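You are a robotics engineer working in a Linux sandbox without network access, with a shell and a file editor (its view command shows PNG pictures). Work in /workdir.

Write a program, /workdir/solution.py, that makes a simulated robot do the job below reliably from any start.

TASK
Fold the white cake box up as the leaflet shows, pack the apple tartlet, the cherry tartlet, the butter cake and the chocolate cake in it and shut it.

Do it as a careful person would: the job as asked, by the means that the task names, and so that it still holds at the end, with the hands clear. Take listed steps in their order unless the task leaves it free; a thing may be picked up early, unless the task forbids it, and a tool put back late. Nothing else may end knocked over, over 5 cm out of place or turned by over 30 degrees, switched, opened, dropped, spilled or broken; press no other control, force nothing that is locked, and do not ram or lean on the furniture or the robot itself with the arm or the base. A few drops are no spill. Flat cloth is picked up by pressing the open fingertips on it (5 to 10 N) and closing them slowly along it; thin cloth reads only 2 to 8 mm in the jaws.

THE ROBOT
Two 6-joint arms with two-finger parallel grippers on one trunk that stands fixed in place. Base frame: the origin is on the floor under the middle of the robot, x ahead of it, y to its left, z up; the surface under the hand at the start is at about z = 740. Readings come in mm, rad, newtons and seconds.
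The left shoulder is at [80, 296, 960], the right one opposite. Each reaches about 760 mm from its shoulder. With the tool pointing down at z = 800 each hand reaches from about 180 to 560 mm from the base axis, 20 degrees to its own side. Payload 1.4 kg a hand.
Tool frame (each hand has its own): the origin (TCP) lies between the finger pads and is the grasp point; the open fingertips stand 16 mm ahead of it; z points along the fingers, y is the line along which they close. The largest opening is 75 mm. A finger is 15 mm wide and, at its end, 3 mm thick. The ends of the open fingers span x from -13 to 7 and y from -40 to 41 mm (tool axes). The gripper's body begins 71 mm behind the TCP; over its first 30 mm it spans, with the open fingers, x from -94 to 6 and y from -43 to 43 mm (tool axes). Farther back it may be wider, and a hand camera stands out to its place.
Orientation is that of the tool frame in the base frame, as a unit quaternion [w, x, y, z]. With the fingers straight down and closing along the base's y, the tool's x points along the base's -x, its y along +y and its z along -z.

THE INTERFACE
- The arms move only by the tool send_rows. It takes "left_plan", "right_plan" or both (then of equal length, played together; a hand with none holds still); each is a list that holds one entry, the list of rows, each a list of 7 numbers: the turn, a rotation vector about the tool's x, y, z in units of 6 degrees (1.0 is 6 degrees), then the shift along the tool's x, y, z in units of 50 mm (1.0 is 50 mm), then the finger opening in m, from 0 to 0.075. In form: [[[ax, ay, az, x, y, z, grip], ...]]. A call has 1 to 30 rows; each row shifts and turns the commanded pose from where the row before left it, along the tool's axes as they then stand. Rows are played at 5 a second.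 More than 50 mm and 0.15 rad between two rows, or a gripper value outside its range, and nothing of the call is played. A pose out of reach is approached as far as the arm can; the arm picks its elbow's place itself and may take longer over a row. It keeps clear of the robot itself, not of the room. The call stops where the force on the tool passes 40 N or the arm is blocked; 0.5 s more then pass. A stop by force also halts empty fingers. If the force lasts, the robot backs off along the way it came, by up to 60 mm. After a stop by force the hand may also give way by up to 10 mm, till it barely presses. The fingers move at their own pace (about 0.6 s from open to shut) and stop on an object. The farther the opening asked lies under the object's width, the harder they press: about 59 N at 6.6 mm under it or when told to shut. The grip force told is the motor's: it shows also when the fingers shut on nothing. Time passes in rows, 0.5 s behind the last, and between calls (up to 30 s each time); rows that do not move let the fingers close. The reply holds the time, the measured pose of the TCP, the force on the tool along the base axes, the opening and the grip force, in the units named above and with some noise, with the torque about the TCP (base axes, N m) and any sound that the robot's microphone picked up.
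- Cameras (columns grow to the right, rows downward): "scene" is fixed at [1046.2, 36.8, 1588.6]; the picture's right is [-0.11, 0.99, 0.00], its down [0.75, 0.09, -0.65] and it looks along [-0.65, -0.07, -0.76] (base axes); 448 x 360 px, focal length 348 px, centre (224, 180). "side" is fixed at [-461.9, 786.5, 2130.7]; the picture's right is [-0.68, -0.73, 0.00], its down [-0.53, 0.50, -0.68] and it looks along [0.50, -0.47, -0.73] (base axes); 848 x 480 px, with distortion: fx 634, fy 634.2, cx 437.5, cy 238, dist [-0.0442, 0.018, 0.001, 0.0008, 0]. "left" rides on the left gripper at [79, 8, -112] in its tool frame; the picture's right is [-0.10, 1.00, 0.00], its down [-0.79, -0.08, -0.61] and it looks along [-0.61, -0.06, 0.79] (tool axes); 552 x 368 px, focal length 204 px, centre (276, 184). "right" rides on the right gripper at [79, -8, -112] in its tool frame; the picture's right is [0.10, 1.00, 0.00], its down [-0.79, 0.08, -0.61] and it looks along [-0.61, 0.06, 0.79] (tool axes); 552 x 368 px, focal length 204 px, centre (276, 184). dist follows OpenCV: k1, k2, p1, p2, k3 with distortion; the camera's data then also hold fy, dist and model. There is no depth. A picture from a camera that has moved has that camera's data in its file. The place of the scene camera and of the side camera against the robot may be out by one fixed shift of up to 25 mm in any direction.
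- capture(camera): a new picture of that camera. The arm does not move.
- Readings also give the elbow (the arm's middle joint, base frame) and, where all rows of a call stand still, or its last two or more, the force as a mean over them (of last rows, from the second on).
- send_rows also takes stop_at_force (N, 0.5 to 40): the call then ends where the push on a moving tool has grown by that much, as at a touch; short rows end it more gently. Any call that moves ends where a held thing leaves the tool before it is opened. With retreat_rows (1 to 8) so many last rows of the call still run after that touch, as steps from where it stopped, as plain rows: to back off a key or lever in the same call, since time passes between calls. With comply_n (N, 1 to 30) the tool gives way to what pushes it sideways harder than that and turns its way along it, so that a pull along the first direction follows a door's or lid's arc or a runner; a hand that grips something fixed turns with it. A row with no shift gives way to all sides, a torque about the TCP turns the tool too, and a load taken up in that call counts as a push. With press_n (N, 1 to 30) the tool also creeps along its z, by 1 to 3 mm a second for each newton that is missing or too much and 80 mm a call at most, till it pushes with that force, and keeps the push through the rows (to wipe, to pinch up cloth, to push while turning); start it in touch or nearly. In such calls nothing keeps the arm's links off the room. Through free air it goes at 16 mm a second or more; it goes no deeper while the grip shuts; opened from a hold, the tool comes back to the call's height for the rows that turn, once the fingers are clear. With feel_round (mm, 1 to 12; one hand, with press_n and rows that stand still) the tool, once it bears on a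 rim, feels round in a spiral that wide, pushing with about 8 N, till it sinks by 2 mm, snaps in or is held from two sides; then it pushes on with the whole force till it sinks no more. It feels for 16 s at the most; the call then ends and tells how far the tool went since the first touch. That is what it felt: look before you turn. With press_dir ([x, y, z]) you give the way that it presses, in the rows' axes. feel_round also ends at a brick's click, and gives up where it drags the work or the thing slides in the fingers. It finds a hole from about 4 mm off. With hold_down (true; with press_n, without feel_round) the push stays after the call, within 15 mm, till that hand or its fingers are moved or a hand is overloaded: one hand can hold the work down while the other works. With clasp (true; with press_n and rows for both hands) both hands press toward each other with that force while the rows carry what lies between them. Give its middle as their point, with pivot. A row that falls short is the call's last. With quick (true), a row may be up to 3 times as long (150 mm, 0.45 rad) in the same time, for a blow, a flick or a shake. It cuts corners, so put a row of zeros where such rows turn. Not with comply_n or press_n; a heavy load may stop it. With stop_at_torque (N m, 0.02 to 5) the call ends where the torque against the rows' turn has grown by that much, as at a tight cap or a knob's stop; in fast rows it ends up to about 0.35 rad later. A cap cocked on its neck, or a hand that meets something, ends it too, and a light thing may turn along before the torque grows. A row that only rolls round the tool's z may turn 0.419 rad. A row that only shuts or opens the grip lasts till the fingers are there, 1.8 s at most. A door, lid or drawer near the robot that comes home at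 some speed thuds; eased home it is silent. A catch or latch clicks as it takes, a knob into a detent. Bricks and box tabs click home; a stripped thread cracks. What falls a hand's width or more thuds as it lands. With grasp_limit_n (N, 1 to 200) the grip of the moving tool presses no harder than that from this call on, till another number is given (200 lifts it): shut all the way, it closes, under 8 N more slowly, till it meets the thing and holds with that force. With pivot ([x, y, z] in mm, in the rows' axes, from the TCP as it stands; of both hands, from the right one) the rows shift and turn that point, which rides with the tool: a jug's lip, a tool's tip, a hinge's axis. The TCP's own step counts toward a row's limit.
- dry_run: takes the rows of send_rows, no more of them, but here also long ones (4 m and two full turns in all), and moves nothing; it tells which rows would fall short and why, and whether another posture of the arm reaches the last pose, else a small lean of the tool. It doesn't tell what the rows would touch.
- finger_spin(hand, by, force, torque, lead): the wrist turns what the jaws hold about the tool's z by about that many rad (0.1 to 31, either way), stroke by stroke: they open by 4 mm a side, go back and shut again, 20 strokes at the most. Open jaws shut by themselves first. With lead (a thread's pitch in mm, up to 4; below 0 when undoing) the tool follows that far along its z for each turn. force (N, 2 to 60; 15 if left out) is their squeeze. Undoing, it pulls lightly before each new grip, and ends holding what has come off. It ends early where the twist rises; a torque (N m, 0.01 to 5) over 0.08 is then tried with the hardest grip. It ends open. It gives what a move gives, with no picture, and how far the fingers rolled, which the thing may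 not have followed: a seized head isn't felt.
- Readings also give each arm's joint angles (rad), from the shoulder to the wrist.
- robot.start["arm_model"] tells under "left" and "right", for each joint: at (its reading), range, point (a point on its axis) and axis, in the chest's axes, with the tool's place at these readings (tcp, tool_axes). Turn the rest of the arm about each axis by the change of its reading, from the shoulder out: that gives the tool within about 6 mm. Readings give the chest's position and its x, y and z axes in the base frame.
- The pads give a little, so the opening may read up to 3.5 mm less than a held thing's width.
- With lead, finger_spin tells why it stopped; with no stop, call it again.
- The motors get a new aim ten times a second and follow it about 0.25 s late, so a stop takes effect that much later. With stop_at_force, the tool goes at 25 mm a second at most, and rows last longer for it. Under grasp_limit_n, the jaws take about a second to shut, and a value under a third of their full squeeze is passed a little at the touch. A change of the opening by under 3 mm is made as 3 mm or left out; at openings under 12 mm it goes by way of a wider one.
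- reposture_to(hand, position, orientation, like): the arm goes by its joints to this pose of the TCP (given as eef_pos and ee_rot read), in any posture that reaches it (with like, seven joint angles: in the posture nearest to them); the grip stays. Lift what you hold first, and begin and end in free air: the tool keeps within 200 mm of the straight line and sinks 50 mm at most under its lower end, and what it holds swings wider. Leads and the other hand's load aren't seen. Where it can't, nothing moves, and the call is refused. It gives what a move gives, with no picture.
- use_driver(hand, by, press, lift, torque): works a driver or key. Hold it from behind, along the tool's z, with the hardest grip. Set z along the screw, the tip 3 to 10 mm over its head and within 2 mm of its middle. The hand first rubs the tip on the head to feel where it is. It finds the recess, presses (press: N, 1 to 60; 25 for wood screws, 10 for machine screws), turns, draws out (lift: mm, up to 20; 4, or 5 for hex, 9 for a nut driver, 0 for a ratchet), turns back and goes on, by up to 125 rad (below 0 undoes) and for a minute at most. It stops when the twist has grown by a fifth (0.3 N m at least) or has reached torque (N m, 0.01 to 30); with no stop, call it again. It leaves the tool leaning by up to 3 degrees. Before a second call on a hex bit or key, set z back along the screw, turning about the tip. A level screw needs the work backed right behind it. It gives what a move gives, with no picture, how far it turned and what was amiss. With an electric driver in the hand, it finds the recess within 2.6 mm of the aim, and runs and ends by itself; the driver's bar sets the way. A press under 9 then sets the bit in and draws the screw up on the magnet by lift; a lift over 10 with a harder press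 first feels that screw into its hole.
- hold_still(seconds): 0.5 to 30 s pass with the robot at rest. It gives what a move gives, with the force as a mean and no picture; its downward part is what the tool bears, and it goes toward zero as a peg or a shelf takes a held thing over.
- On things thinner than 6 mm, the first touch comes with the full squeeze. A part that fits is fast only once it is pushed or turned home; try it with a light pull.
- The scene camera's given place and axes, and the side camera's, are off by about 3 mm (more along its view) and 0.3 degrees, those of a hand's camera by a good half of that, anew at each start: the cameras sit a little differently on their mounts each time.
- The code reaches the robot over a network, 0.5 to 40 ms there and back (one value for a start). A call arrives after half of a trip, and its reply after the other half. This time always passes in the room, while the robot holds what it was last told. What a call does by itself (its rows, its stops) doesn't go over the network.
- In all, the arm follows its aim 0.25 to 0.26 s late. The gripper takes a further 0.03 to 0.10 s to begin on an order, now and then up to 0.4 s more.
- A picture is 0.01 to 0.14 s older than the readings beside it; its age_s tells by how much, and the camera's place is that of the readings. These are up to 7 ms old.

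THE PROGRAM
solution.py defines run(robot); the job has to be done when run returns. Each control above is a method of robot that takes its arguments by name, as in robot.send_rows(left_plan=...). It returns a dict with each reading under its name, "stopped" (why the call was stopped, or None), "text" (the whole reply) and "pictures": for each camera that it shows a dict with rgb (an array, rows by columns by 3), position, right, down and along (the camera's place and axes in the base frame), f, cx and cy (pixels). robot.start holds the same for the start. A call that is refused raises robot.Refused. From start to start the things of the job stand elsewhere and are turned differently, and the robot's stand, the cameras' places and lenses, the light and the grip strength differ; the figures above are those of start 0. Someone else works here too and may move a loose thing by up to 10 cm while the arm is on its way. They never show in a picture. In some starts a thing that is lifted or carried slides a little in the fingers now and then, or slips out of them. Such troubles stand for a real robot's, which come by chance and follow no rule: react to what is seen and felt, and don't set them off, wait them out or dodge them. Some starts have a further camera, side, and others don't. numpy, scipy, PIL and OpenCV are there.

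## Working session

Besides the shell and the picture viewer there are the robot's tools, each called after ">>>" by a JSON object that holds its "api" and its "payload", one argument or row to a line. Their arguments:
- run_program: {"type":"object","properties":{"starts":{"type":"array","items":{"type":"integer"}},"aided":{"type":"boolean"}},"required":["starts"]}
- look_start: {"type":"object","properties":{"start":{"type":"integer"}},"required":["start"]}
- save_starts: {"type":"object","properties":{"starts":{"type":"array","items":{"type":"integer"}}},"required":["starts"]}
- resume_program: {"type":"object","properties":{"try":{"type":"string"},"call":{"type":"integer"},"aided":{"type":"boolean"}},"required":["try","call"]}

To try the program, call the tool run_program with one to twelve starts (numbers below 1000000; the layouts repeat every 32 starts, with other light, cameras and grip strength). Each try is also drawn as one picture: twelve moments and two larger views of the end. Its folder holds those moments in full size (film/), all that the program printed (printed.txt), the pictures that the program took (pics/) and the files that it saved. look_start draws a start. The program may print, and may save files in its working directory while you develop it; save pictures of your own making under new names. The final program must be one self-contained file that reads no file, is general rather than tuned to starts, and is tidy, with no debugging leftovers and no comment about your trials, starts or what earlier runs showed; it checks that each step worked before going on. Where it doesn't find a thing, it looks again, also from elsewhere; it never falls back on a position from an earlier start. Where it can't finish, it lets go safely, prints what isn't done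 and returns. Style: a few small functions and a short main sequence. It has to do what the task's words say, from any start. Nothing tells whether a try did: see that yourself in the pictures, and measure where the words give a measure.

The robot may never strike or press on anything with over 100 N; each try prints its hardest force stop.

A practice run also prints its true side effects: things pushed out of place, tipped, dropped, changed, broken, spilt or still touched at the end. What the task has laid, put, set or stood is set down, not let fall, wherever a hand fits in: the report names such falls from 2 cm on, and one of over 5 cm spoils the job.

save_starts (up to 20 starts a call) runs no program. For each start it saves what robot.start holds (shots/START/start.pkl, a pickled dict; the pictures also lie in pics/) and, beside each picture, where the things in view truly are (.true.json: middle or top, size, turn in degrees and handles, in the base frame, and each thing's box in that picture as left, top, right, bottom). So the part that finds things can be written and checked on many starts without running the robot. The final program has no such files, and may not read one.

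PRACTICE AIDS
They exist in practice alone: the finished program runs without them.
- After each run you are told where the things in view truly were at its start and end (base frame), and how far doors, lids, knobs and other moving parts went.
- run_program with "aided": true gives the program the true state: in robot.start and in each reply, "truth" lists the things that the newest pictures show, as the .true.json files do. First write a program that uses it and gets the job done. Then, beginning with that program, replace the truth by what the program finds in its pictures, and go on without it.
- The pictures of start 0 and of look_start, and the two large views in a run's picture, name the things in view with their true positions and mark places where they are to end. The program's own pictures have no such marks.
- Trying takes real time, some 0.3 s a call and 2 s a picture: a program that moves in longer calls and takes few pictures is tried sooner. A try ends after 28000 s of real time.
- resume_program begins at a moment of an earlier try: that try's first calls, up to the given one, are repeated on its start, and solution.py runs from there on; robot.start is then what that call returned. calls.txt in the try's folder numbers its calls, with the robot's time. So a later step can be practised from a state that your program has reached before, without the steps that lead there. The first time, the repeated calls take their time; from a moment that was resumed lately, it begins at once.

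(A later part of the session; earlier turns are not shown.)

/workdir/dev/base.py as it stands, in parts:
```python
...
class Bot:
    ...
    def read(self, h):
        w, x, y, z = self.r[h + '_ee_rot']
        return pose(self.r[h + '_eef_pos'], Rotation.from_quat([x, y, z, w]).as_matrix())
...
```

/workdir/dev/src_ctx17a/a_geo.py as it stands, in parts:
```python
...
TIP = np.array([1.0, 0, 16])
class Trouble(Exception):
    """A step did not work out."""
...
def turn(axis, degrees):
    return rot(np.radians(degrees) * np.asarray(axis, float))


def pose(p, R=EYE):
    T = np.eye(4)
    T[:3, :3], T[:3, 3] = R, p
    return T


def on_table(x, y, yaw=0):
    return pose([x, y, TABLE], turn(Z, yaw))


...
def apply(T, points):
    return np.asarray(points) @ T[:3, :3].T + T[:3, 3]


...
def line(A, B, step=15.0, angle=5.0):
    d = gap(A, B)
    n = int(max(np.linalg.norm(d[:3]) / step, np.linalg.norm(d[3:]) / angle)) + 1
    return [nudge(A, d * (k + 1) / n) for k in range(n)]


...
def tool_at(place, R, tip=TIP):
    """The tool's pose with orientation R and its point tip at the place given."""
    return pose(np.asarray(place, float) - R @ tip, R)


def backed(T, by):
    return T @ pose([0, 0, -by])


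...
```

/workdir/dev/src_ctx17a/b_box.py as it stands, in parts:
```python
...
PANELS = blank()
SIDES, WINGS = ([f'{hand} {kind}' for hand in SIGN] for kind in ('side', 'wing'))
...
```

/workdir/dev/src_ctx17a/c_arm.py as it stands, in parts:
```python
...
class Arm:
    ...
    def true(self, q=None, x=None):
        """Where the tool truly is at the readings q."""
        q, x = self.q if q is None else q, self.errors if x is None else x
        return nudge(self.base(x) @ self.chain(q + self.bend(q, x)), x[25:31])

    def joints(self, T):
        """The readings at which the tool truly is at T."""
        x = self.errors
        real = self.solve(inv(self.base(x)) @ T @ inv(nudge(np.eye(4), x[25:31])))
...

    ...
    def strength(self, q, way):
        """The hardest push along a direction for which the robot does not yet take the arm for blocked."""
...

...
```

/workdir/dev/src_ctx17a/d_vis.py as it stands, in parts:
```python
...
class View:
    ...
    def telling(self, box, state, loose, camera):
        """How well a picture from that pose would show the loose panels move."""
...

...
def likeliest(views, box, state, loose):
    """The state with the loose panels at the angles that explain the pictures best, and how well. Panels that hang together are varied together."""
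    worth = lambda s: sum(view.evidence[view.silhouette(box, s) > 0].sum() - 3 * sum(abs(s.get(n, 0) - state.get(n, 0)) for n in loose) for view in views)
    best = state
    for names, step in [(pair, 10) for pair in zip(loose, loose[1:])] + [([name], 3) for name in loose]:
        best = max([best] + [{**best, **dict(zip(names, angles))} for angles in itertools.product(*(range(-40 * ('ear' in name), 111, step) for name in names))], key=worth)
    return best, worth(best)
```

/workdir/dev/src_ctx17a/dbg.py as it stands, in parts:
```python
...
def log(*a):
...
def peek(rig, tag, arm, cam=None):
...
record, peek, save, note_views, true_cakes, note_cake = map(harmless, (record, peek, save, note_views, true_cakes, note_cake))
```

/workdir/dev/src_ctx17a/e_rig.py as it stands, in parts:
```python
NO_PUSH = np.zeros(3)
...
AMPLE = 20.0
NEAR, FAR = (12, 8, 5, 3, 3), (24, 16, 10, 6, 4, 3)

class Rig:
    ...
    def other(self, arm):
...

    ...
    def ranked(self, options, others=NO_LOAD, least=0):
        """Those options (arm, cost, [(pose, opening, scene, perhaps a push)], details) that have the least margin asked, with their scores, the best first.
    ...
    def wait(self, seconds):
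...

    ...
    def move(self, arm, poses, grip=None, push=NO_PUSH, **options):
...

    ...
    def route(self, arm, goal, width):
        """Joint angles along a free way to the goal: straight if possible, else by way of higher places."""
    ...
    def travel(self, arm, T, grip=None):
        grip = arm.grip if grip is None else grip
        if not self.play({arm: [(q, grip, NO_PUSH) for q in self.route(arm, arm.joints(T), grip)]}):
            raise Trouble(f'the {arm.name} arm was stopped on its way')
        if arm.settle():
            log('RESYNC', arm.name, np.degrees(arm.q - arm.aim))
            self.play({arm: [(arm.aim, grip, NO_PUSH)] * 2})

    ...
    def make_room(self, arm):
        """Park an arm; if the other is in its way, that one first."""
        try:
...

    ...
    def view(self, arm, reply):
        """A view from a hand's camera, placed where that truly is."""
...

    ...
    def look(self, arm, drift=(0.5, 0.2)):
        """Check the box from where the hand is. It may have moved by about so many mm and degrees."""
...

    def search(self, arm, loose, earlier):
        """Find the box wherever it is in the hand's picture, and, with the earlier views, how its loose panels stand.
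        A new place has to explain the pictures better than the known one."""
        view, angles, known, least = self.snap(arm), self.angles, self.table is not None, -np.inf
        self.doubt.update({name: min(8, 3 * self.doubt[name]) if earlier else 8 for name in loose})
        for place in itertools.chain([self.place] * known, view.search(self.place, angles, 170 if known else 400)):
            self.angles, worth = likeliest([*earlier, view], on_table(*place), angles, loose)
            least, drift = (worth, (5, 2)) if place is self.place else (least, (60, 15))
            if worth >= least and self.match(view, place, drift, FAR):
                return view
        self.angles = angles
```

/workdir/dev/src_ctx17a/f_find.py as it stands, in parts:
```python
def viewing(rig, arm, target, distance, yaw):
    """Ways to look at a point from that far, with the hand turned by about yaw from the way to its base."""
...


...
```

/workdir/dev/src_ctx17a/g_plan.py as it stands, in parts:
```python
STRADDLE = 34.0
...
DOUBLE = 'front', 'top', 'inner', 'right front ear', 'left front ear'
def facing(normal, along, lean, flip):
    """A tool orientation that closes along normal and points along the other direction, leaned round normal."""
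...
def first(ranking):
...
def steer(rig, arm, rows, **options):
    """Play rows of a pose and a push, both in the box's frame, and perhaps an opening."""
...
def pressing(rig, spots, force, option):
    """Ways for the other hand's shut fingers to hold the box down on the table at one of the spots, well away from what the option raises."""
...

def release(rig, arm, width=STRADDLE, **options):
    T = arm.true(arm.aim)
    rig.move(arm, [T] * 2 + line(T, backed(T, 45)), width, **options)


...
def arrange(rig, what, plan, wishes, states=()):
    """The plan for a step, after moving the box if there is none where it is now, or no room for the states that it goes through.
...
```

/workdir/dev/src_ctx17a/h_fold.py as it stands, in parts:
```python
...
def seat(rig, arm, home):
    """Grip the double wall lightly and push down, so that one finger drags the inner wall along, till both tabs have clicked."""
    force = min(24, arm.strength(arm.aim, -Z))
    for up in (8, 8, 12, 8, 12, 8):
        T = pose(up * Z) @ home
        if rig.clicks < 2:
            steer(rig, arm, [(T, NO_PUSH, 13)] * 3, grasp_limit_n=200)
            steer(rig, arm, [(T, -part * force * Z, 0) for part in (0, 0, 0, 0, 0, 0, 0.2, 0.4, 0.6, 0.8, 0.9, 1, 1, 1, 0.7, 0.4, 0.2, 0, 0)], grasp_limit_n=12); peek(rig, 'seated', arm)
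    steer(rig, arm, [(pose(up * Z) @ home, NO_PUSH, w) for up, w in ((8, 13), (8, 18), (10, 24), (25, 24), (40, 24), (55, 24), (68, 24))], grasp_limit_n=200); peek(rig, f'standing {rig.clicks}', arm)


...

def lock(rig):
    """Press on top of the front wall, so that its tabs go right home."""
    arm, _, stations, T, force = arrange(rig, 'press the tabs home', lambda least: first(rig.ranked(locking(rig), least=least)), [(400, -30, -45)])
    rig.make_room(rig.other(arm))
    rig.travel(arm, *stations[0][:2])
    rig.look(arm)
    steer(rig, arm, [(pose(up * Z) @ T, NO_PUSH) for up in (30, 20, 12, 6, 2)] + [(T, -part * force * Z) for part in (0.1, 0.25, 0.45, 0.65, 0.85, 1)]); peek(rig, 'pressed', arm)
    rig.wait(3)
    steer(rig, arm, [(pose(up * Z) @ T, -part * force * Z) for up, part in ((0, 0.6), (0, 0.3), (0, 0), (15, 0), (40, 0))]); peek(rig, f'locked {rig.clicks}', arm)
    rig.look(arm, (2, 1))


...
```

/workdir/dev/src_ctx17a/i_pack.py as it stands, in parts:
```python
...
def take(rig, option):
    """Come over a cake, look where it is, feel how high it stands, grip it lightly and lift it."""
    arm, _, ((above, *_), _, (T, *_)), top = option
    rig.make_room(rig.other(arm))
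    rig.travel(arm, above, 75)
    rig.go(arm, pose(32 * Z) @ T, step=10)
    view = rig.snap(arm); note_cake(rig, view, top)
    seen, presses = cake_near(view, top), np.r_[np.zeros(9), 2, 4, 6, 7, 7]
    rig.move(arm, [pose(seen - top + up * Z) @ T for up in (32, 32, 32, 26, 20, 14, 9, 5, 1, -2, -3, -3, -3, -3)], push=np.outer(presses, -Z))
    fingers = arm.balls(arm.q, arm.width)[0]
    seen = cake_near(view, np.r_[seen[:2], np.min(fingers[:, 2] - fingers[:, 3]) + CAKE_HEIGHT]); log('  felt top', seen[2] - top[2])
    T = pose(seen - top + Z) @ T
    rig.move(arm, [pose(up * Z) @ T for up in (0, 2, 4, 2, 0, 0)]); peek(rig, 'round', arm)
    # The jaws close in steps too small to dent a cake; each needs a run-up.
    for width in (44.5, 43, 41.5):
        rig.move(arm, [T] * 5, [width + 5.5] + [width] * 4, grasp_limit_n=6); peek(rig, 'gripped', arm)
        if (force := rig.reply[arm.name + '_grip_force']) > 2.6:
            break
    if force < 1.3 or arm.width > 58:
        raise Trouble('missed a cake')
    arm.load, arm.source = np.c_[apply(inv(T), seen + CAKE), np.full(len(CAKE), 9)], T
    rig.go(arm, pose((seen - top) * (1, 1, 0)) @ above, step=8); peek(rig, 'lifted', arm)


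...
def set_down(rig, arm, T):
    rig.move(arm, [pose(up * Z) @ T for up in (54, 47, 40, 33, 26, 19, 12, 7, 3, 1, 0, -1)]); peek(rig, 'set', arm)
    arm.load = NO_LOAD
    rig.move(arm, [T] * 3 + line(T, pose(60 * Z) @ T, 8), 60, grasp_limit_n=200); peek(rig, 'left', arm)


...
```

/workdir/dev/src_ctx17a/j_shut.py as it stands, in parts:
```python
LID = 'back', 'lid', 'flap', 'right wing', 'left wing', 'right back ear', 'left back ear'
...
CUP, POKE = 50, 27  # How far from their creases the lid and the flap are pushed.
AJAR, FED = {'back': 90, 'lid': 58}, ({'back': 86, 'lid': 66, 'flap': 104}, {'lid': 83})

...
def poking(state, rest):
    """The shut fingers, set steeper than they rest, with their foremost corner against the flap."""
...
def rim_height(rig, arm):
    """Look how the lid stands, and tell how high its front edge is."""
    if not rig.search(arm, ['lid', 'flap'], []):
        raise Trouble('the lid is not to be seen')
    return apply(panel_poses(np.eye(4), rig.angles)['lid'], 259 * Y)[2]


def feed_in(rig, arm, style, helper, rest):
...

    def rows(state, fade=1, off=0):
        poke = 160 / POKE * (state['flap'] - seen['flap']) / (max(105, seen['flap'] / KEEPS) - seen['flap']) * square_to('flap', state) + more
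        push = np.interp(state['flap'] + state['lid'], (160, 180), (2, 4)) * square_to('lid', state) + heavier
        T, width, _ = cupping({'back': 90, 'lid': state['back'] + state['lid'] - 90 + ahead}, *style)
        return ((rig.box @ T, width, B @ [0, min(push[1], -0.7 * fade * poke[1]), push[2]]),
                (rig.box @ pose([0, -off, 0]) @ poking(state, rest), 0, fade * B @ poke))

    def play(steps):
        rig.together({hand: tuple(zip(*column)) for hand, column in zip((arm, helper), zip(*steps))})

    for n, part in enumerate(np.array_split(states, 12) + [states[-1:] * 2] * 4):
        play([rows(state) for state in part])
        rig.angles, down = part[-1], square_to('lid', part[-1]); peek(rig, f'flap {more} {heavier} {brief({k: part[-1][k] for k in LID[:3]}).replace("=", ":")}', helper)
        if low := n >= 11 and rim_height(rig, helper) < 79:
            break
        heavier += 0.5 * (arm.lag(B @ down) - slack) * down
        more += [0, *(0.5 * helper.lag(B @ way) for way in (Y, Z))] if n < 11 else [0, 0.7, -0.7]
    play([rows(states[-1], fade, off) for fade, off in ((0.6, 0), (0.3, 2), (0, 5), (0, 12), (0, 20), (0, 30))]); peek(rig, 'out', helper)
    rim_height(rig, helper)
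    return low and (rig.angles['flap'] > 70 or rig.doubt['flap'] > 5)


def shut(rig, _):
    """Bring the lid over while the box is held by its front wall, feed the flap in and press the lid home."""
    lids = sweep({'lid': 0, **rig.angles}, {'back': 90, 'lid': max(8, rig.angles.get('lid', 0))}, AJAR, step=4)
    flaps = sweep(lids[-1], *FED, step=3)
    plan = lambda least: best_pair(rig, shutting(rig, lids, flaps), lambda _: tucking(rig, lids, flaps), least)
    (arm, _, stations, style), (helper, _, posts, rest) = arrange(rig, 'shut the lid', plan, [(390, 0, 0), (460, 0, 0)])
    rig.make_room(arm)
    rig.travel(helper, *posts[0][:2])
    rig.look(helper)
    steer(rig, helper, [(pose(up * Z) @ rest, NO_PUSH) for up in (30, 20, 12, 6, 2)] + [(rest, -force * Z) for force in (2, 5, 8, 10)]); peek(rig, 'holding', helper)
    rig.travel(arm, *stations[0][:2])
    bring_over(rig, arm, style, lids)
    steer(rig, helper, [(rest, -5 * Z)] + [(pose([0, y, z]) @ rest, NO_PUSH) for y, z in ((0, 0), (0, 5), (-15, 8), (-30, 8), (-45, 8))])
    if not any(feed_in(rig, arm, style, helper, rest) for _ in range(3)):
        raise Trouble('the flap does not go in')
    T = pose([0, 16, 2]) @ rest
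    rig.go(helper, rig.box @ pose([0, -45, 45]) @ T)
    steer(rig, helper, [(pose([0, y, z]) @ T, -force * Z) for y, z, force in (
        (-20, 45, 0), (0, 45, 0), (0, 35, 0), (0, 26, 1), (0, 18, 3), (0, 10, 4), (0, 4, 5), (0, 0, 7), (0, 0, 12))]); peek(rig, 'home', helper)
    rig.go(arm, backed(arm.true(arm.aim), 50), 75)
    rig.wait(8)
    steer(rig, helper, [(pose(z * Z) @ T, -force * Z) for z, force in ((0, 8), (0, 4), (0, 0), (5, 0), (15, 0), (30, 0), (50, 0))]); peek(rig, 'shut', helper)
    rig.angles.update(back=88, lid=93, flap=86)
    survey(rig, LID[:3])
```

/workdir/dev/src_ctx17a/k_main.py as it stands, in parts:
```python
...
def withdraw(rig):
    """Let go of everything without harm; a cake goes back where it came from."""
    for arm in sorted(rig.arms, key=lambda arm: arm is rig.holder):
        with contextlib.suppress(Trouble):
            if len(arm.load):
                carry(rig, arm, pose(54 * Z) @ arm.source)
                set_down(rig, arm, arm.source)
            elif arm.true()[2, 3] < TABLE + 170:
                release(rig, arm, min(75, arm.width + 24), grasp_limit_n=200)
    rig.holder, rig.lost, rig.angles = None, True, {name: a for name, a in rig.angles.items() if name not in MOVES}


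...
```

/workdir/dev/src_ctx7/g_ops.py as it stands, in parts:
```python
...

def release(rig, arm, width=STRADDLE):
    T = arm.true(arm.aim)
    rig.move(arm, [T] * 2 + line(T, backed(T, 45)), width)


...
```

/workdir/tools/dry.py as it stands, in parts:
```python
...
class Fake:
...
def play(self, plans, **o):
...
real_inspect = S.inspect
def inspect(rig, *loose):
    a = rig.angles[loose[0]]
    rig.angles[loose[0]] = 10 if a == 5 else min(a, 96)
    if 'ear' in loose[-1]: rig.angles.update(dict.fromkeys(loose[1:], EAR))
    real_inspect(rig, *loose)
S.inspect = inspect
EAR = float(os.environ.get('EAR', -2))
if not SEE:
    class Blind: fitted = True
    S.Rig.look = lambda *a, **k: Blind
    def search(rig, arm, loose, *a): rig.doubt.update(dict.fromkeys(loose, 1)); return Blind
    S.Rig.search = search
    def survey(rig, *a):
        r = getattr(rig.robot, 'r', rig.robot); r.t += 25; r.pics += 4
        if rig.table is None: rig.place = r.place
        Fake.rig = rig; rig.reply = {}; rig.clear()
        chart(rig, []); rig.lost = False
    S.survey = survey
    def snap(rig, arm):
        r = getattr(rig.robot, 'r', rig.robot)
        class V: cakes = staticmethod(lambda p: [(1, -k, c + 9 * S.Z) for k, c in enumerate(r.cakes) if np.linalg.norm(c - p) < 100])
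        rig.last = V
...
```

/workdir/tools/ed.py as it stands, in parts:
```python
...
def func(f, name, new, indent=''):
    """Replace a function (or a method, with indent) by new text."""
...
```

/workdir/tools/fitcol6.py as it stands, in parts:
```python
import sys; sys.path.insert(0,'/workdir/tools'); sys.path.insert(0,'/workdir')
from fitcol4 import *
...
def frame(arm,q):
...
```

```bash
cd /workdir; n=$(grep -n "STEP shut" runs/066_start1323/log.txt | head -1 | cut -d: -f1); tail -n +$n runs/066_start1323/log.txt | sed -n '14,52p' | sed -E 's/ (lbe|lfe|rbe|rfe|inn|top|ls|rs|lw|rw|fro)=[-0-9.]+//g; s/oF \[[^]]*\]//; s/\| \[[^]]*\]/|/' | cut -c1-230
```

```text
   more -0.2
   more 0.1
 762 over off [ 1.9 -7.   5.8] [-1.9  0.1  0.4] F [-1.4  0.2  2.7] w 74.9 0.4  | bac=90.5 fla=60.1 lid=54.6
 764 cupped off [0.  0.1 0.9] [0.2 0.7 0.7] F [0.8 0.3 2.1] w 60.4 0.1  | bac=90.5 fla=60.1 lid=55.8
  look768 253 255 277 [ 3.5 -0.   1.4 -0.2 -0.3  0.5] rw:108~1/95 lw:104~1/92 fla:57~2/60 lid:56~1/55 
  look770 250 251 275 [ 0.7 -1.1  0.9 -0.2 -0.2  0.1] rw:107~1/95 lw:103~1/92 fla:57~2/60 lid:57~1/56 
 772 touch 0.5 off [-1.5  1.2 -0.4] [-0.3  0.1 -0. ] F [0.8 0.1 0.8] w 0.0 38.3  | bac=90.5 fla=60.1 lid=55.7
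 774 flap [0. 0. 0.] [0. 0. 0.] bac:89.1 fla:61.1 lid:57.9 off [-1.5  1.6  0.1] [-0.3  0.1 -0. ] F [0.3 0.3 1.2] w 0.0 37.8  | bac=90.5 fla=61.8 lid=56.0
 776 flap [ 0.  -0.2 -0. ] [ 0. -0. -0.] bac:88.7 fla:67.0 lid:59.0 off [-2.6  0.6 -1.9] [-0.5  0.6 -0.1] F [-1.3 -0.6  0.1] w 0.0 38.2  | bac=90.5 fla=68.0 lid=57.6
 778 flap [ 0.  -0.3  0.2] [0.  0.  0.1] bac:88.2 fla:72.8 lid:60.1 off [-2.4  0.  -2. ] [-0.5  0.7 -0.2] F [-0.5 -1.4  1.9] w 0.0 38.0  | bac=90.5 fla=72.0 lid=58.6
 780 flap [ 0.  -0.3  0.5] [0.  0.1 0.2] bac:87.8 fla:78.7 lid:61.2 off [-2.2  0.9 -0.8] [-0.5  0.5 -0. ] F [ 0.3 -1.3  1.8] w 0.0 38.1  | bac=90.0 fla=78.3 lid=59.1
 782 flap [ 0.  -0.4  0.6] [0.  0.1 0.2] bac:87.4 fla:84.5 lid:62.3 off [-2.3  1.2 -1.5] [-0.4  0.6 -0.1] F [ 1.7 -1.3  1.8] w 0.0 38.3  | bac=89.1 fla=84.9 lid=61.0
 784 flap [ 0.  -0.5  0.7] [0.  0.1 0.1] bac:87.0 fla:90.4 lid:63.4 off [-2.2  2.8 -0. ] [-0.2  0.3  0. ] F [-0.5 -3.2  2.2] w 0.0 38.6  | bac=88.3 fla=92.0 lid=61.8
 786 flap [ 0.  -0.9  0.7] [0. 0. 0.] bac:86.6 fla:96.2 lid:64.5 off [-2.7  3.  -2.1] [-0.1  0.6 -0. ] F [-2.6 -2.8  0.7] w 0.0 37.7  | bac=87.8 fla=99.7 lid=62.8
 788 flap [ 0.  -1.2  1. ] [ 0.  -0.  -0.1] bac:86.1 fla:102.1 lid:65.6 off [-4.4  4.2 -1. ] [-0.1  0.7  0.2] F [-0.8 -4.   0.8] w 0.0 38.3  | bac=87.7 fla=107.0 lid=63.4
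 790 flap [ 0.  -1.7  1.1] [ 0.  -0.  -0.1] bac:86.0 fla:104.0 lid:69.8 off [-1.   6.4  3.4] [ 0.3 -0.2  0.2] F [ 0.9 -2.6  1. ] w 0.0 37.7  | bac=87.8 fla=112.3 lid=65.0
 792 flap [ 0.  -2.5  0.7] [ 0.  -0.2 -0.4] bac:86.0 fla:104.0 lid:75.4 off [-2.3  4.6  1.1] [0.2 0.2 0.4] F [ 0.4 -3.3  0. ] w 0.0 38.6  | bac=87.6 fla=111.5 lid=71.9
 794 flap [ 0.  -3.   0.6] [ 0.  -0.2 -0.5] bac:86.0 fla:104.0 lid:79.2 off [-2.1  3.4  0. ] [0.2 0.3 0.3] F [ 1.  -1.5  0.3] w 0.0 38.3  | bac=87.8 fla=110.4 lid=75.8
 796 flap [ 0.  -3.4  0.6] [ 0.  -0.2 -0.4] bac:86.0 fla:104.0 lid:83.0 off [-2.3  3.4  5.2] [0.1 0.2 0.3] F [-0.9 -2.1  1.8] w 0.0 38.5  | bac=87.7 fla=110.4 lid=77.4
  look797 105 119 167 [-2.2  1.9 -1.5  0.1  0.2 -0. ] fla:105~8/110 lid:79~1/77 
 799 flap [ 0.  -2.7 -0.1] [ 0.  -0.2 -0.4] bac:86.0 fla:104.0 lid:83.0 off [-3.   2.1  8.1] [0.3 0.7 0.3] F [-0.4 -4.5  3.3] w 0.0 37.8  | bac=87.7 fla=110.5 lid=77.4
  look800 101 115 171 [-0.9  1.1 -1.   0.1  0.1 -0. ] fla:105~8/110 lid:78~1/77 
 802 flap [ 0.  -2.  -0.8] [ 0.  -0.2 -0.5] bac:86.0 fla:104.0 lid:83.0 off [-2.9  1.5  7.4] [0.2 0.7 0.4] F [-1.2 -4.2  3.2] w 0.0 38.4  | bac=87.6 fla=110.6 lid=77.5
  look803 98 115 163 [-0.7  0.7 -1.1  0.1  0.1  0. ] fla:105~8/111 lid:79~1/78 
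 805 flap [ 0.  -1.3 -1.5] [ 0.  -0.2 -0.5] bac:86.0 fla:104.0 lid:83.0 off [-3.8  2.3  7.2] [0.2 0.9 0.2] F [-2.9 -4.9  3.6] w 0.0 37.8  | bac=87.6 fla=112.2 lid=77.6
  look806 106 117 172 [ 0.2  1.1 -1.4  0.1  0.1  0.1] fla:105~8/112 lid:79~1/78 
 808 flap [ 0.  -0.6 -2.2] [ 0.  -0.2 -0.5] bac:86.0 fla:104.0 lid:83.0 off [-2.5  6.5  4.3] [0.5 0.2 0.5] F [-1.9 -4.1  2.1] w 0.0 38.3  | bac=86.0 fla=117.8 lid=80.1
  look809 106 129 193 [-0.1  0.7 -1.   0.1  0.   0.3] fla:104~8/118 lid:80~1/80 
 811 out off [1.4 3.8 5.6] [ 1.   0.1 -0. ] F [ 1.  -0.1  0. ] w 0.0 37.9  | bac=85.8 fla=91.5 lid=79.2
  look812 103 112 138 [ 2.5 -6.3 -1.8  0.1  0.1 -0.1] lbe:93~1/89 fla:73~1/92 lid:80~1/79 
  look815 256 265 294 [ 0.9 -1.2  1.2 -0.2 -0.1 -0.3] lbe:93~1/89 rw:107~1/95 lw:103~1/91 fla:67~1/68 lid:64~1/67 
  look817 261 268 296 [-0.2  0.4  1.2 -0.1 -0.1 -0.1] lbe:93~1/89 rw:107~1/95 lw:103~1/91 fla:66~1/68 lid:63~1/67 
 819 touch -0.5 off [ 0.2  0.4 -0.2] [-0.3  0.4 -0.1] F [-0.5 -0.5  0.8] w 0.0 37.9  | bac=85.5 fla=67.8 lid=66.6
 821 flap [0. 0. 0.] [0. 0. 0.] bac:88.7 fla:69.5 lid:63.5 off [-1.   0.5 -0.1] [-0.3  0.4 -0.1] F [ 0.1 -0.6  1.2] w 0.0 38.3  | bac=85.2 fla=68.5 lid=66.1
 823 flap [ 0.  -0.1  0. ] [ 0.  -0.  -0.1] bac:88.3 fla:75.3 lid:63.9 off [-1.3  0.9 -1.2] [-0.3  0.4 -0.3] F [-1.9 -0.6  1.5] w 0.0 37.9  | bac=84.6 fla=75.1 lid=66.7
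 825 flap [ 0.  -0.2  0.2] [ 0.  -0.  -0.1] bac:87.8 fla:81.0 lid:64.3 off [-1.6  0.8 -4. ] [-0.4  0.6 -0.2] F [-0.  -1.9  0.3] w 0.0 38.3  | bac=84.1 fla=81.5 lid=68.2
 827 flap [ 0.  -0.3  0.6] [ 0.  -0.  -0.1] bac:87.4 fla:86.8 lid:64.8 off [-1.9  2.3 -2.2] [-0.3  0.5 -0.2] F [-0.  -1.1  1.9] w 0.0 38.3  | bac=83.6 fla=87.8 lid=67.9
 829 flap [ 0.  -0.6  0.8] [ 0.  -0.  -0.1] bac:86.9 fla:92.5 lid:65.2 off [-1.6  2.8 -0.7] [-0.2  0.4 -0.1] F [-0.8 -2.2  1.5] w 0.0 38.1  | bac=83.5 fla=93.1 lid=67.4
 831 flap [ 0.  -0.9  0.9] [ 0.  -0.  -0.1] bac:86.5 fla:98.3 lid:65.6 off [-3.   3.6 -0.1] [0.2 0.4 0.2] F [-0.9 -2.   1. ] w 0.0 38.6  | bac=83.4 fla=100.9 lid=67.4
```

```bash
cd /workdir; for d in runs/066_* runs/059_*; do grep -h " locked" $d/log.txt | tail -1 | grep -oE "(lbe|lfe|rbe|rfe|inn|top|ls|rs|fro)=[-0-9.]+" | tr '\n' ' '; echo; done | head -24; python3 tools/feed.py 066 | cut -c1-220 | head -30
```

```text
fro=89.4 inn=90.7 lbe=91.8 lfe=89.6 ls=89.2 rbe=88.6 rfe=89.6 rs=89.2 top=88.5 
fro=89.4 inn=89.5 lbe=91.5 lfe=89.6 ls=89.2 rbe=88.8 rfe=89.6 rs=89.2 top=89.6 
fro=89.4 inn=90.5 lbe=91.7 lfe=89.6 ls=89.2 rbe=88.2 rfe=89.6 rs=89.2 top=88.6 
fro=89.3 inn=90.4 lbe=-10.9 lfe=-40.0 ls=76.2 rbe=88.8 rfe=89.6 rs=89.1 top=88.7 
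fro=89.4 inn=89.4 lbe=91.8 lfe=89.6 ls=89.2 rbe=88.0 rfe=89.6 rs=89.2 top=89.7 
fro=89.4 inn=89.3 lbe=91.1 lfe=89.6 ls=89.2 rbe=91.8 rfe=89.6 rs=89.2 top=89.8 
fro=89.4 inn=88.0 lbe=91.1 lfe=89.6 ls=89.4 rbe=91.4 rfe=89.6 rs=89.4 top=91.1 
fro=89.4 inn=88.8 lbe=91.3 lfe=89.6 ls=89.2 rbe=88.4 rfe=89.6 rs=89.2 top=90.3 

fro=89.4 inn=90.1 lbe=91.5 lfe=89.6 ls=89.2 rbe=88.6 rfe=89.6 rs=90.4 top=89.0 
fro=89.4 inn=88.8 lbe=91.6 lfe=89.6 ls=89.2 rbe=88.2 rfe=89.6 rs=89.2 top=90.4 
fro=89.4 inn=89.3 lbe=88.7 lfe=89.6 ls=89.2 rbe=91.2 rfe=89.6 rs=89.2 top=89.8 
fro=89.4 inn=88.5 lbe=91.3 lfe=89.6 ls=89.4 rbe=91.4 rfe=89.6 rs=89.4 top=90.7 
fro=89.4 inn=89.4 lbe=91.9 lfe=89.6 ls=89.2 rbe=91.2 rfe=89.6 rs=89.2 top=89.7 

fro=89.4 inn=87.8 lbe=91.4 lfe=89.6 ls=89.4 rbe=91.0 rfe=89.6 rs=89.3 top=91.3 
fro=89.4 inn=90.3 lbe=88.6 lfe=89.6 ls=89.2 rbe=88.0 rfe=89.6 rs=90.0 top=88.8 
fro=89.4 inn=90.2 lbe=91.5 lfe=89.6 ls=89.2 rbe=88.5 rfe=89.6 rs=89.2 top=89.0 
fro=89.4 inn=89.7 lbe=88.6 lfe=89.6 ls=89.2 rbe=91.6 rfe=89.6 rs=89.2 top=89.4 
fro=89.4 inn=87.2 lbe=91.7 lfe=89.6 ls=89.4 rbe=88.2 rfe=89.6 rs=89.4 top=91.9 
fro=89.4 inn=89.0 lbe=91.4 lfe=89.6 ls=89.2 rbe=88.4 rfe=89.6 rs=89.2 top=90.1 
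fro=89.4 inn=87.2 lbe=91.3 lfe=89.6 ls=89.4 rbe=91.2 rfe=89.6 rs=89.6 top=91.9 
fro=89.4 inn=88.5 lbe=91.2 lfe=89.6 ls=89.3 rbe=91.8 rfe=89.6 rs=89.3 top=90.6 
fro=89.4 inn=90.7 lbe=91.4 lfe=89.6 ls=89.2 rbe=88.3 rfe=89.6 rs=89.2 top=88.5 
066_start1153 
  T 30 b90 l56 f62| 29 b90 l58 f80| 28 b90 l59 f96| 24 b90 l61 f105| 26 b90 l62 f113| 29 b90 l66 f121| 31 b90 l69 f121| 26 b90 l75 f119| 19 b87 l83 f113| OUT b87 l85 f91 SHUT b87 l94 f85
066_start1190 
  T 29 b90 l56 f63| 28 b90 l59 f83| 23 b88 l64 f97| 25 b87 l66 f104| 29 b87 l65 f114| 28 b87 l70 f118| 27 b88 l73 f117| 23 b87 l80 f113| 20 b86 l82 f110| OUT b86 l83 f92 SHUT b88 l94 f85
066_start1224 
  T 26 b90 l59 f65| 26 b89 l62 f85| 30 b88 l63 f101| 29 b88 l63 f108| 31 b88 l63 f113| 31 b88 l66 f114| 31 b88 l70 f112| 22 b86 l80 f107| 19 b86 l83 f102| OUT b87 l85 f91 SHUT b87 l94 f84
066_start1257 
  T 24 b90 l60 f63| 24 b90 l62 f79| 23 b89 l64 f98| 20 b87 l68 f100| 17 b85 l72 f99| 18 b85 l75 f101| 21 b86 l77 f101| 18 b86 l82 f97| 12 b87 l86 f91| OUT b87 l86 f91 SHUT b87 l94 f84
066_start1290 
  T 28 b90 l56 f63| 29 b90 l58 f81| 29 b90 l58 f98| 29 b90 l60 f106| 32 b90 l60 f113| 35 b90 l63 f116| 36 b90 l66 f115| 33 b90 l71 f112| 29 b90 l76 f110| 25 b89 l78 f111| OUT b86 l83 f92 SHUT b87 l94 f85
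066_start1323 
  T 25 b90 l56 f62| 26 b90 l59 f78| 26 b88 l62 f92| 29 b88 l63 f100| 28 b88 l63 f107| 30 b88 l65 f112| 30 b88 l72 f112| 31 b88 l76 f110| 31 b88 l77 f110| 28 b88 l77 f110| 29 b88 l78 f111| 29 b88 l78 f112| 30 b86 l80 f118
  T 31 b85 l66 f68| 31 b84 l68 f88| 30 b83 l67 f101| 30 b83 l67 f104| 35 b83 l66 f106| 38 b84 l68 f110| 36 b85 l72 f110| 34 b85 l76 f107| 34 b86 l78 f107| 31 b86 l78 f107| 30 b86 l79 f112| 29 b86 l80 f118| 30 b86 l80 f11
  T 28 b87 l67 f70| 27 b84 l70 f88| 24 b84 l69 f99| 22 b84 l69 f102| 25 b84 l69 f104| 31 b84 l71 f107| 36 b84 l72 f107| 34 b85 l76 f107| 30 b86 l79 f107| 29 b86 l79 f111| 27 b86 l80 f116| 28 b86 l80 f119| 28 b86 l80 f123
  T 41 b74 l59 f78| 54 b76 l59 f80| 56 b77 l60 f87| 56 b78 l60 f90| 59 b80 l61 f94| 60 b81 l62 f96| 61 b82 l63 f99| 62 b84 l68 f99| 62 b84 l69 f99| 59 b84 l69 f100| 59 b84 l69 f100| 59 b84 l69 f100| 60 b84 l69 f100| OUT 
  T 29 b85 l65 f64| 29 b84 l68 f80| 28 b84 l68 f94| 27 b84 l68 f104| 27 b83 l67 f112| 28 b84 l68 f116| 31 b84 l72 f120| 31 b85 l77 f118| 31 b86 l80 f118| 26 b86 l80 f119| OUT b86 l80 f92
066_start1356 
  T 26 b90 l57 f65| 25 b90 l60 f82| 25 b88 l63 f97| 24 b88 l65 f103| 25 b88 l65 f112| 24 b86 l72 f114| 24 b86 l76 f113| 25 b86 l80 f111| 25 b86 l81 f110| OUT b86 l81 f92 SHUT b87 l94 f85
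066_start1389 
  T 25 b90 l63 f60| 25 b89 l65 f75| 24 b86 l67 f89| 22 b85 l68 f98| 21 b85 l69 f105| 27 b84 l71 f106| 30 b85 l74 f112| 30 b86 l78 f114| 29 b86 l81 f116| 28 b86 l81 f117| 28 b86 l81 f119| OUT b86 l81 f92 SHUT b87 l94 f86
066_start1447 
  T 29 b90 l58 f63| 29 b90 l60 f84| 30 b90 l60 f96| 31 b89 l60 f107| 34 b89 l60 f109| 31 b89 l66 f111| 31 b89 l70 f110| 28 b89 l76 f106| 24 b87 l81 f104| OUT b86 l82 f92 SHUT b87 l94 f85
066_start1493 
  T 29 b90 l54 f62| 29 b90 l58 f86| 29 b90 l58 f102| 32 b90 l58 f108| 31 b90 l61 f116| 34 b90 l63 f119| 34 b90 l67 f119| 32 b90 l72 f116| 27 b89 l78 f117| OUT b86 l82 f92 SHUT b88 l93 f86
066_start1522 
  T 26 b90 l58 f60| 26 b90 l60 f78| 28 b89 l62 f94| 23 b88 l65 f97| 23 b88 l65 f105| 18 b85 l75 f104| 20 b86 l78 f102| 23 b86 l80 f102| 22 b86 l82 f104| OUT b86 l84 f92 SHUT b87 l94 f84
```

```bash
cd /workdir; cp -r src dev/src_ctx18a; python3 - <<'E'
import sys
sys.path.insert(0,'/workdir/tools'); from ed import *
# A: vision
sub('d_vis', """    best = state
    for names, step in""", """    # An ear that hangs on a loose side does not fold itself.
    best, spans = state, {name: (-40 * ('ear' in name), 11 if 'ear' in name and name != loose[0] and state.get(name, 0) < 20 else 111) for name in loose}
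    for names, step in""")
sub('d_vis', "range(-40 * ('ear' in name), 111, step) for name in names", "range(*spans[name], step) for name in names")
sub('e_rig', "def search(self, arm, loose, earlier):", "def search(self, arm, loose, earlier, expected=None):")
sub('e_rig', "likeliest([*earlier, view], on_table(*place), angles, loose)", "likeliest([*earlier, view], on_table(*place), expected or angles, loose)")
func('f_find', 'inspect', '''def inspect(rig, *loose):
    """Measure panels from where they stand out best against the table, till the first of them is known well. A surprise takes a second view."""
    middle, options, views = apply(rig.box, [0, np.mean([np.mean(PANELS[name][3], 0)[1] for name in loose]) / 2, 0]), [], []
    for arm, x, y in itertools.product(rig.arms, (-90, 0, 90), (-90, 0, 90)):
        eye = rig.eyes[arm]
        for _, (_, _, ((T, *_),)) in rig.ranked(viewing(rig, arm, middle + (x, y, 0), 220, 0), least=5)[:1]:
            options.append((eye.telling(rig.box, rig.angles, loose, T @ eye.mount), arm, T))
    expected, sure = rig.angles, False
    for _ in range(3):
        _, arm, T = max(options, key=lambda option: option[0])
        log('  inspect', arm.name, max(o[0] for o in options))
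        rig.make_room(rig.other(arm))
        rig.travel(arm, T, 75)
        if view := rig.search(arm, loose, views, expected):
            views, sure = [*views, view], sure or rig.doubt[loose[0]] < 2.5
        if sure and (views[1:] or abs(rig.angles[loose[0]] - expected[loose[0]]) < 13):
            break
        options = [option for option in options if np.linalg.norm((option[2] - T)[:, 3]) > 110] or options
    if not sure:
        raise Trouble(f'the {loose[0]} is not to be seen')
''')
# B: grip
sub('i_pack', """    # The jaws close in steps too small to dent a cake; each needs a run-up.
    for width in (44.5, 43, 41.5):
        rig.move(arm, [T] * 5, [width + 5.5] + [width] * 4, grasp_limit_n=6); peek(rig, 'gripped', arm)
        if (force := rig.reply[arm.name + '_grip_force']) > 2.6:
            break
    if force < 1.3 or arm.width > 58:
""", """    rig.move(arm, [T] * 8, 0, grasp_limit_n=LIGHT); peek(rig, 'gripped', arm)
    if not 38 < arm.width < 56:
""")
sub('i_pack', "60, grasp_limit_n=200)", "60)")
sub('e_rig', "NEAR, FAR =", "LIGHT, FULL = 3, 200  # Limits of the grip.\nNEAR, FAR =")
sub('e_rig', "for q in self.route(arm, arm.joints(T), grip)]}):", "for q in self.route(arm, arm.joints(T), max(grip, len(arm.load) and arm.width))]}, grasp_limit_n=LIGHT if len(arm.load) else FULL):")
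sub('k_main', "min(75, arm.width + 24), grasp_limit_n=200)", "min(75, arm.width + 24))")
sub('g_plan', "def release(rig, arm, width=STRADDLE, **options):", "def release(rig, arm, width=STRADDLE):")
sub('g_plan', "line(T, backed(T, 45)), width, **options)", "line(T, backed(T, 45)), width)")
s=open('/workdir/src/h_fold.py').read().replace('grasp_limit_n=200','grasp_limit_n=FULL'); open('/workdir/src/h_fold.py','w').write(s)
# C/D: press, freeze
func('h_fold', 'locking', '''def topping(rig, y, force, parts):
    """Ways to set the shut fingertips crosswise on top of the box, at y in its frame."""
    scene = rig.scene(parts)
    for arm, x, lean, flip in itertools.product(rig.arms, (0, 35, -35), range(-30, 31, 10), (1, -1)):
        T = tool_at([x, y, 50], turn(Y, lean) @ facing(X, -Z, 0, flip))
        able = min(force, arm.strength(arm.joints(rig.box @ T), -Z))
        yield arm, abs(lean) / 3 + abs(x) / 10 + force - able, [(rig.box @ pose(up * Z) @ T, 0, scene) for up in (55, 0)], T, able
''')
func('h_fold', 'lock', '''def press_home(rig, what, y, force, parts):
    arm, _, stations, T, force = arrange(rig, f'press the {what} home', lambda least: first(rig.ranked(topping(rig, y, force, parts), least=least)), [(400, -30, -45)])
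    rig.make_room(rig.other(arm))
    rig.travel(arm, *stations[0][:2])
    rig.look(arm)
    steer(rig, arm, [(pose(up * Z) @ T, NO_PUSH) for up in (43, 31, 20, 12, 6, 2)] + [(T, -part * force * Z) for part in (0.1, 0.25, 0.45, 0.65, 0.85, 1)]); peek(rig, 'pressed', arm)
    rig.wait(6)
    steer(rig, arm, [(pose(up * Z) @ T, -part * force * Z) for up, part in ((0, 0.6), (0, 0.3), (0, 0), (15, 0), (35, 0), (55, 0))]); peek(rig, f'locked {rig.clicks}', arm)
    return arm
''')
sub('h_fold', """    lock(rig)
    rig.angles[tabs] = rig.clicks
""", """    rig.look(press_home(rig, tabs, -68, 30, DOUBLE), (2, 1))
    rig.angles[tabs] = rig.clicks
    if rig.clicks >= 2:
        for name in (*DOUBLE, *SIDES):
            rig.angles[name] = 90
            rig.doubt.pop(name, None)
""")
sub('j_shut', """    if not rig.search(arm, ['lid', 'flap'], []):
        raise Trouble('the lid is not to be seen')
""", """    rig.search(arm, ['lid', 'flap'], [])
""")
sub('j_shut', """    def rows(state, fade=1, off=0):""", """    def rows(state, fade=1, off=0, up=0):""")
sub('j_shut', "pose([0, -off, 0]) @ poking(state, rest), 0, fade", "pose([0, -off, up]) @ poking(state, rest), 0, fade")
sub('j_shut', """    for n, part in enumerate(""", """    rim = np.inf
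    for n, part in enumerate(""")
sub('j_shut', """        if low := n >= 11 and rim_height(rig, helper) < 79:
            break
""", """        if n >= 11:
            before, rim = rim, rim_height(rig, helper); log('   rim', rim)
            # The fingers may come to lie on the front wall and keep the lid from sinking further.
            if rim < 79 or before - 1 < rim < CAUGHT:
                break
""")
sub('j_shut', """    play([rows(states[-1], fade, off) for fade, off in ((0.6, 0), (0.3, 2), (0, 5), (0, 12), (0, 20), (0, 30))]); peek(rig, 'out', helper)
    rim_height(rig, helper)
    return low and (rig.angles['flap'] > 70 or rig.doubt['flap'] > 5)
""", """    up = max(0, apply(helper.true(), TIP)[2] - apply(helper.true(helper.aim), TIP)[2])
    play([rows(states[-1], fade, off, up) for fade, off in ((0.6, 0), (0.3, 2), (0, 5), (0, 12), (0, 20), (0, 30))]); peek(rig, 'out', helper)
    return min(rim, rim_height(rig, helper)) < CAUGHT and (rig.angles['flap'] > 68 or rig.doubt['flap'] > 5)
""")
sub('j_shut', "AJAR, FED =", "CAUGHT = 85.5  # With the lid's edge below this height, the flap reaches behind the front wall.\nAJAR, FED =")
sub('j_shut', '''def shut(rig, _):
    """Bring''', '''def close_lid(rig):
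    """Bring''')
sub('j_shut', """peek(rig, 'shut', helper)
    rig.angles.update(""", """peek(rig, 'shut', helper)


def shut(rig, lid):
    \"\"\"Shut the box and look at it. A lid whose flap is already in only needs pressing.\"\"\"
    if rig.angles.get('back', 0) + rig.angles.get(lid, 0) < 158:
        close_lid(rig)
    else:
        press_home(rig, lid, -45, 12, LID + DOUBLE)
    rig.angles.update(""")
E
tools/b2.sh dev/main.py; sed -n 1,200p tools/dry.py | head -70
```

```text
"""Run solution.run without physics: python3 tools/dry.py [-v] [-see] layouts...   (-see: with drawn pictures and the real vision code)"""
import sys, time, pickle, json, glob, os, io, contextlib
os.environ['OMP_NUM_THREADS'] = os.environ['OPENBLAS_NUM_THREADS'] = '1'
sys.path.insert(0, '/workdir')
import numpy as np, cv2, solution as S
cv2.setNumThreads(0)
from multiprocessing import Pool
CHARTS = pickle.load(open('/workdir/shots/charts.pkl', 'rb'))
V, SEE = '-v' in sys.argv, '-see' in sys.argv
NAMES = 'apple tartlet', 'cherry tartlet', 'butter cake', 'chocolate cake'
class Fake:
    Refused = Exception
    def __init__(self, n):
        self.n, self.start = n, pickle.load(open(f'/workdir/shots/{n}/start.pkl', 'rb'))
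        self.start['truth'] = [t for f in glob.glob(f'/workdir/shots/{n}/pics/*.true.json') for t in json.load(open(f))['things']]
        th = {t['name']: t for t in self.start['truth']}; b = th['white cake box']
        self.place = np.array([*b['centre'][:2], b['yaw']]); self.cakes = [np.array(th[k]['centre']) for k in NAMES]
        self.t = 0; self.pics = 0; self.held = None
    def hold_still(self, seconds): self.t += seconds; return {}
    def hear(self, *a): pass
    def capture(self, camera):
        rig = Fake.rig; self.pics += 1
        arm = {a.name: a for a in rig.arms}.get(camera, rig.arms[0]); p = dict(self.start['pictures'][arm.name])
        mount = S.inv(S.Arm(self.start, arm.name).read) @ S.View(p).pose; C = arm.read @ mount
        p.update(position=C[:3, 3], right=C[:3, 0], down=C[:3, 1], along=C[:3, 2])
        v = S.View(p); v.pose = arm.true() @ mount; img = np.zeros_like(p['rgb']); img[:] = 105, 130, 165
        for b in CHARTS[self.n % 32][2]:
            T = S.inv(np.r_[b[:, :4], [[0, 0, 0, 1]]]); img[S.draw(v.shape, [[v.pixels(S.apply(T, (b[:, 4] - 4) * [[1, 1, -.5], [1, -1, -.5], [-1, -1, -.5], [-1, 1, -.5]]))]]) > 0] = 190, 130, 70
        img[v.silhouette(rig.box if rig.table is not None else S.on_table(*self.place), rig.angles) > 0] = 190
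        for c in self.cakes:
            a = np.linspace(0, 6.28, 30); P = np.vstack([c + np.c_[25.5 * np.cos(a), 25.5 * np.sin(a), 0 * a + z] for z in (-9, 9)])
            if S.apply(S.inv(v.pose), P)[:, 2].min() > 30: cv2.fillPoly(img, [cv2.convexHull(np.int32(v.pixels(P) * 8))], (110, 45, 20), shift=3)
        p['rgb'] = img
        return {'pictures': {camera: p}}
def play(self, plans, **o):
    r = getattr(self.robot, 'r', self.robot); Fake.rig = self
    for arm, steps in plans.items():
        for q, g, p in steps:
            if arm.slack(q) < -8: raise S.Trouble(f'out of reach {arm.name} {np.degrees(q).round()} ' + '<'.join(f.name for f in __import__('traceback').extract_stack()[::-1][2:6]))
            q = np.clip(q, *arm.range.T)
            arm.aim = arm.q = q; arm.beyond = q + arm.give(q, p); arm.grip = g; arm.width = max(g, 8 if sys._getframe(4).f_code.co_name == 'squeeze' else 2.2)
            if o.get('grasp_limit_n', 99) < 9 and g < 45 and not r.held:
                d = [np.linalg.norm(c - arm.true()[:3, 3]) for c in r.cakes]
                if min(d) < 20: r.held = arm, int(np.argmin(d)), S.apply(S.inv(arm.true()), r.cakes[int(np.argmin(d))])
            if r.held and r.held[0] is arm:
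                r.cakes[r.held[1]] = S.apply(arm.true(), r.held[2]); arm.width = max(g, 50)
                if g > 52: r.held = None
        arm.read = arm.chain(arm.q)
    r.t += 0.2 * len(steps) + 0.5; self.reply = {'left_grip_force': 3, 'right_grip_force': 3}; self.clicks += 2 * (o.get('grasp_limit_n') == 12)
    return True
S.Rig.play = play
S.Rig.hear = lambda *a: None
real_chart = S.chart
def chart(rig, views):
    if SEE: real_chart(rig, views)
    r = getattr(rig.robot, 'r', rig.robot); rig.table, tall, rig.low = CHARTS[r.n % 32]
    rig.tall = [b for b in tall if S.room(np.array([[350, 0, 800, 0]]), [b]) < 480 and -b[:, :3].T[0] @ b[:, 3] > 330]
S.chart = chart
real_inspect = S.inspect
def inspect(rig, *loose):
    a = rig.angles[loose[0]]
    rig.angles[loose[0]] = 10 if a == 5 else min(a, 96)
    if 'ear' in loose[-1]: rig.angles.update(dict.fromkeys(loose[1:], EAR))
    real_inspect(rig, *loose)
S.inspect = inspect
EAR = float(os.environ.get('EAR', -2))
if not SEE:
    class Blind: fitted = True
    S.Rig.look = lambda *a, **k: Blind
    def search(rig, arm, loose, *a): rig.doubt.update(dict.fromkeys(loose, 1)); return Blind
```

```bash
cd /workdir; time python3 tools/dry.py 0 3 4 7 11 21 22 26 2>&1 | cut -c1-220 | tail -12; python3 tools/dry.py -see 5 2>&1 | cut -c1-220 | tail -3
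```

```text
0: ok sim 1264s cpu 21s moves 8
3: ok sim 1199s cpu 23s moves 8
4: ok sim 1285s cpu 21s moves 11
7: ok sim 1233s cpu 18s moves 8
11: ok sim 1206s cpu 16s moves 6
21: ok sim 1187s cpu 16s moves 6
22: ok sim 1228s cpu 22s moves 12
26: ok sim 1156s cpu 15s moves 6
5: ok sim 1242s cpu 44s moves 8
real	1m20.418s
user	2m28.164s
sys	0m1.391s
```

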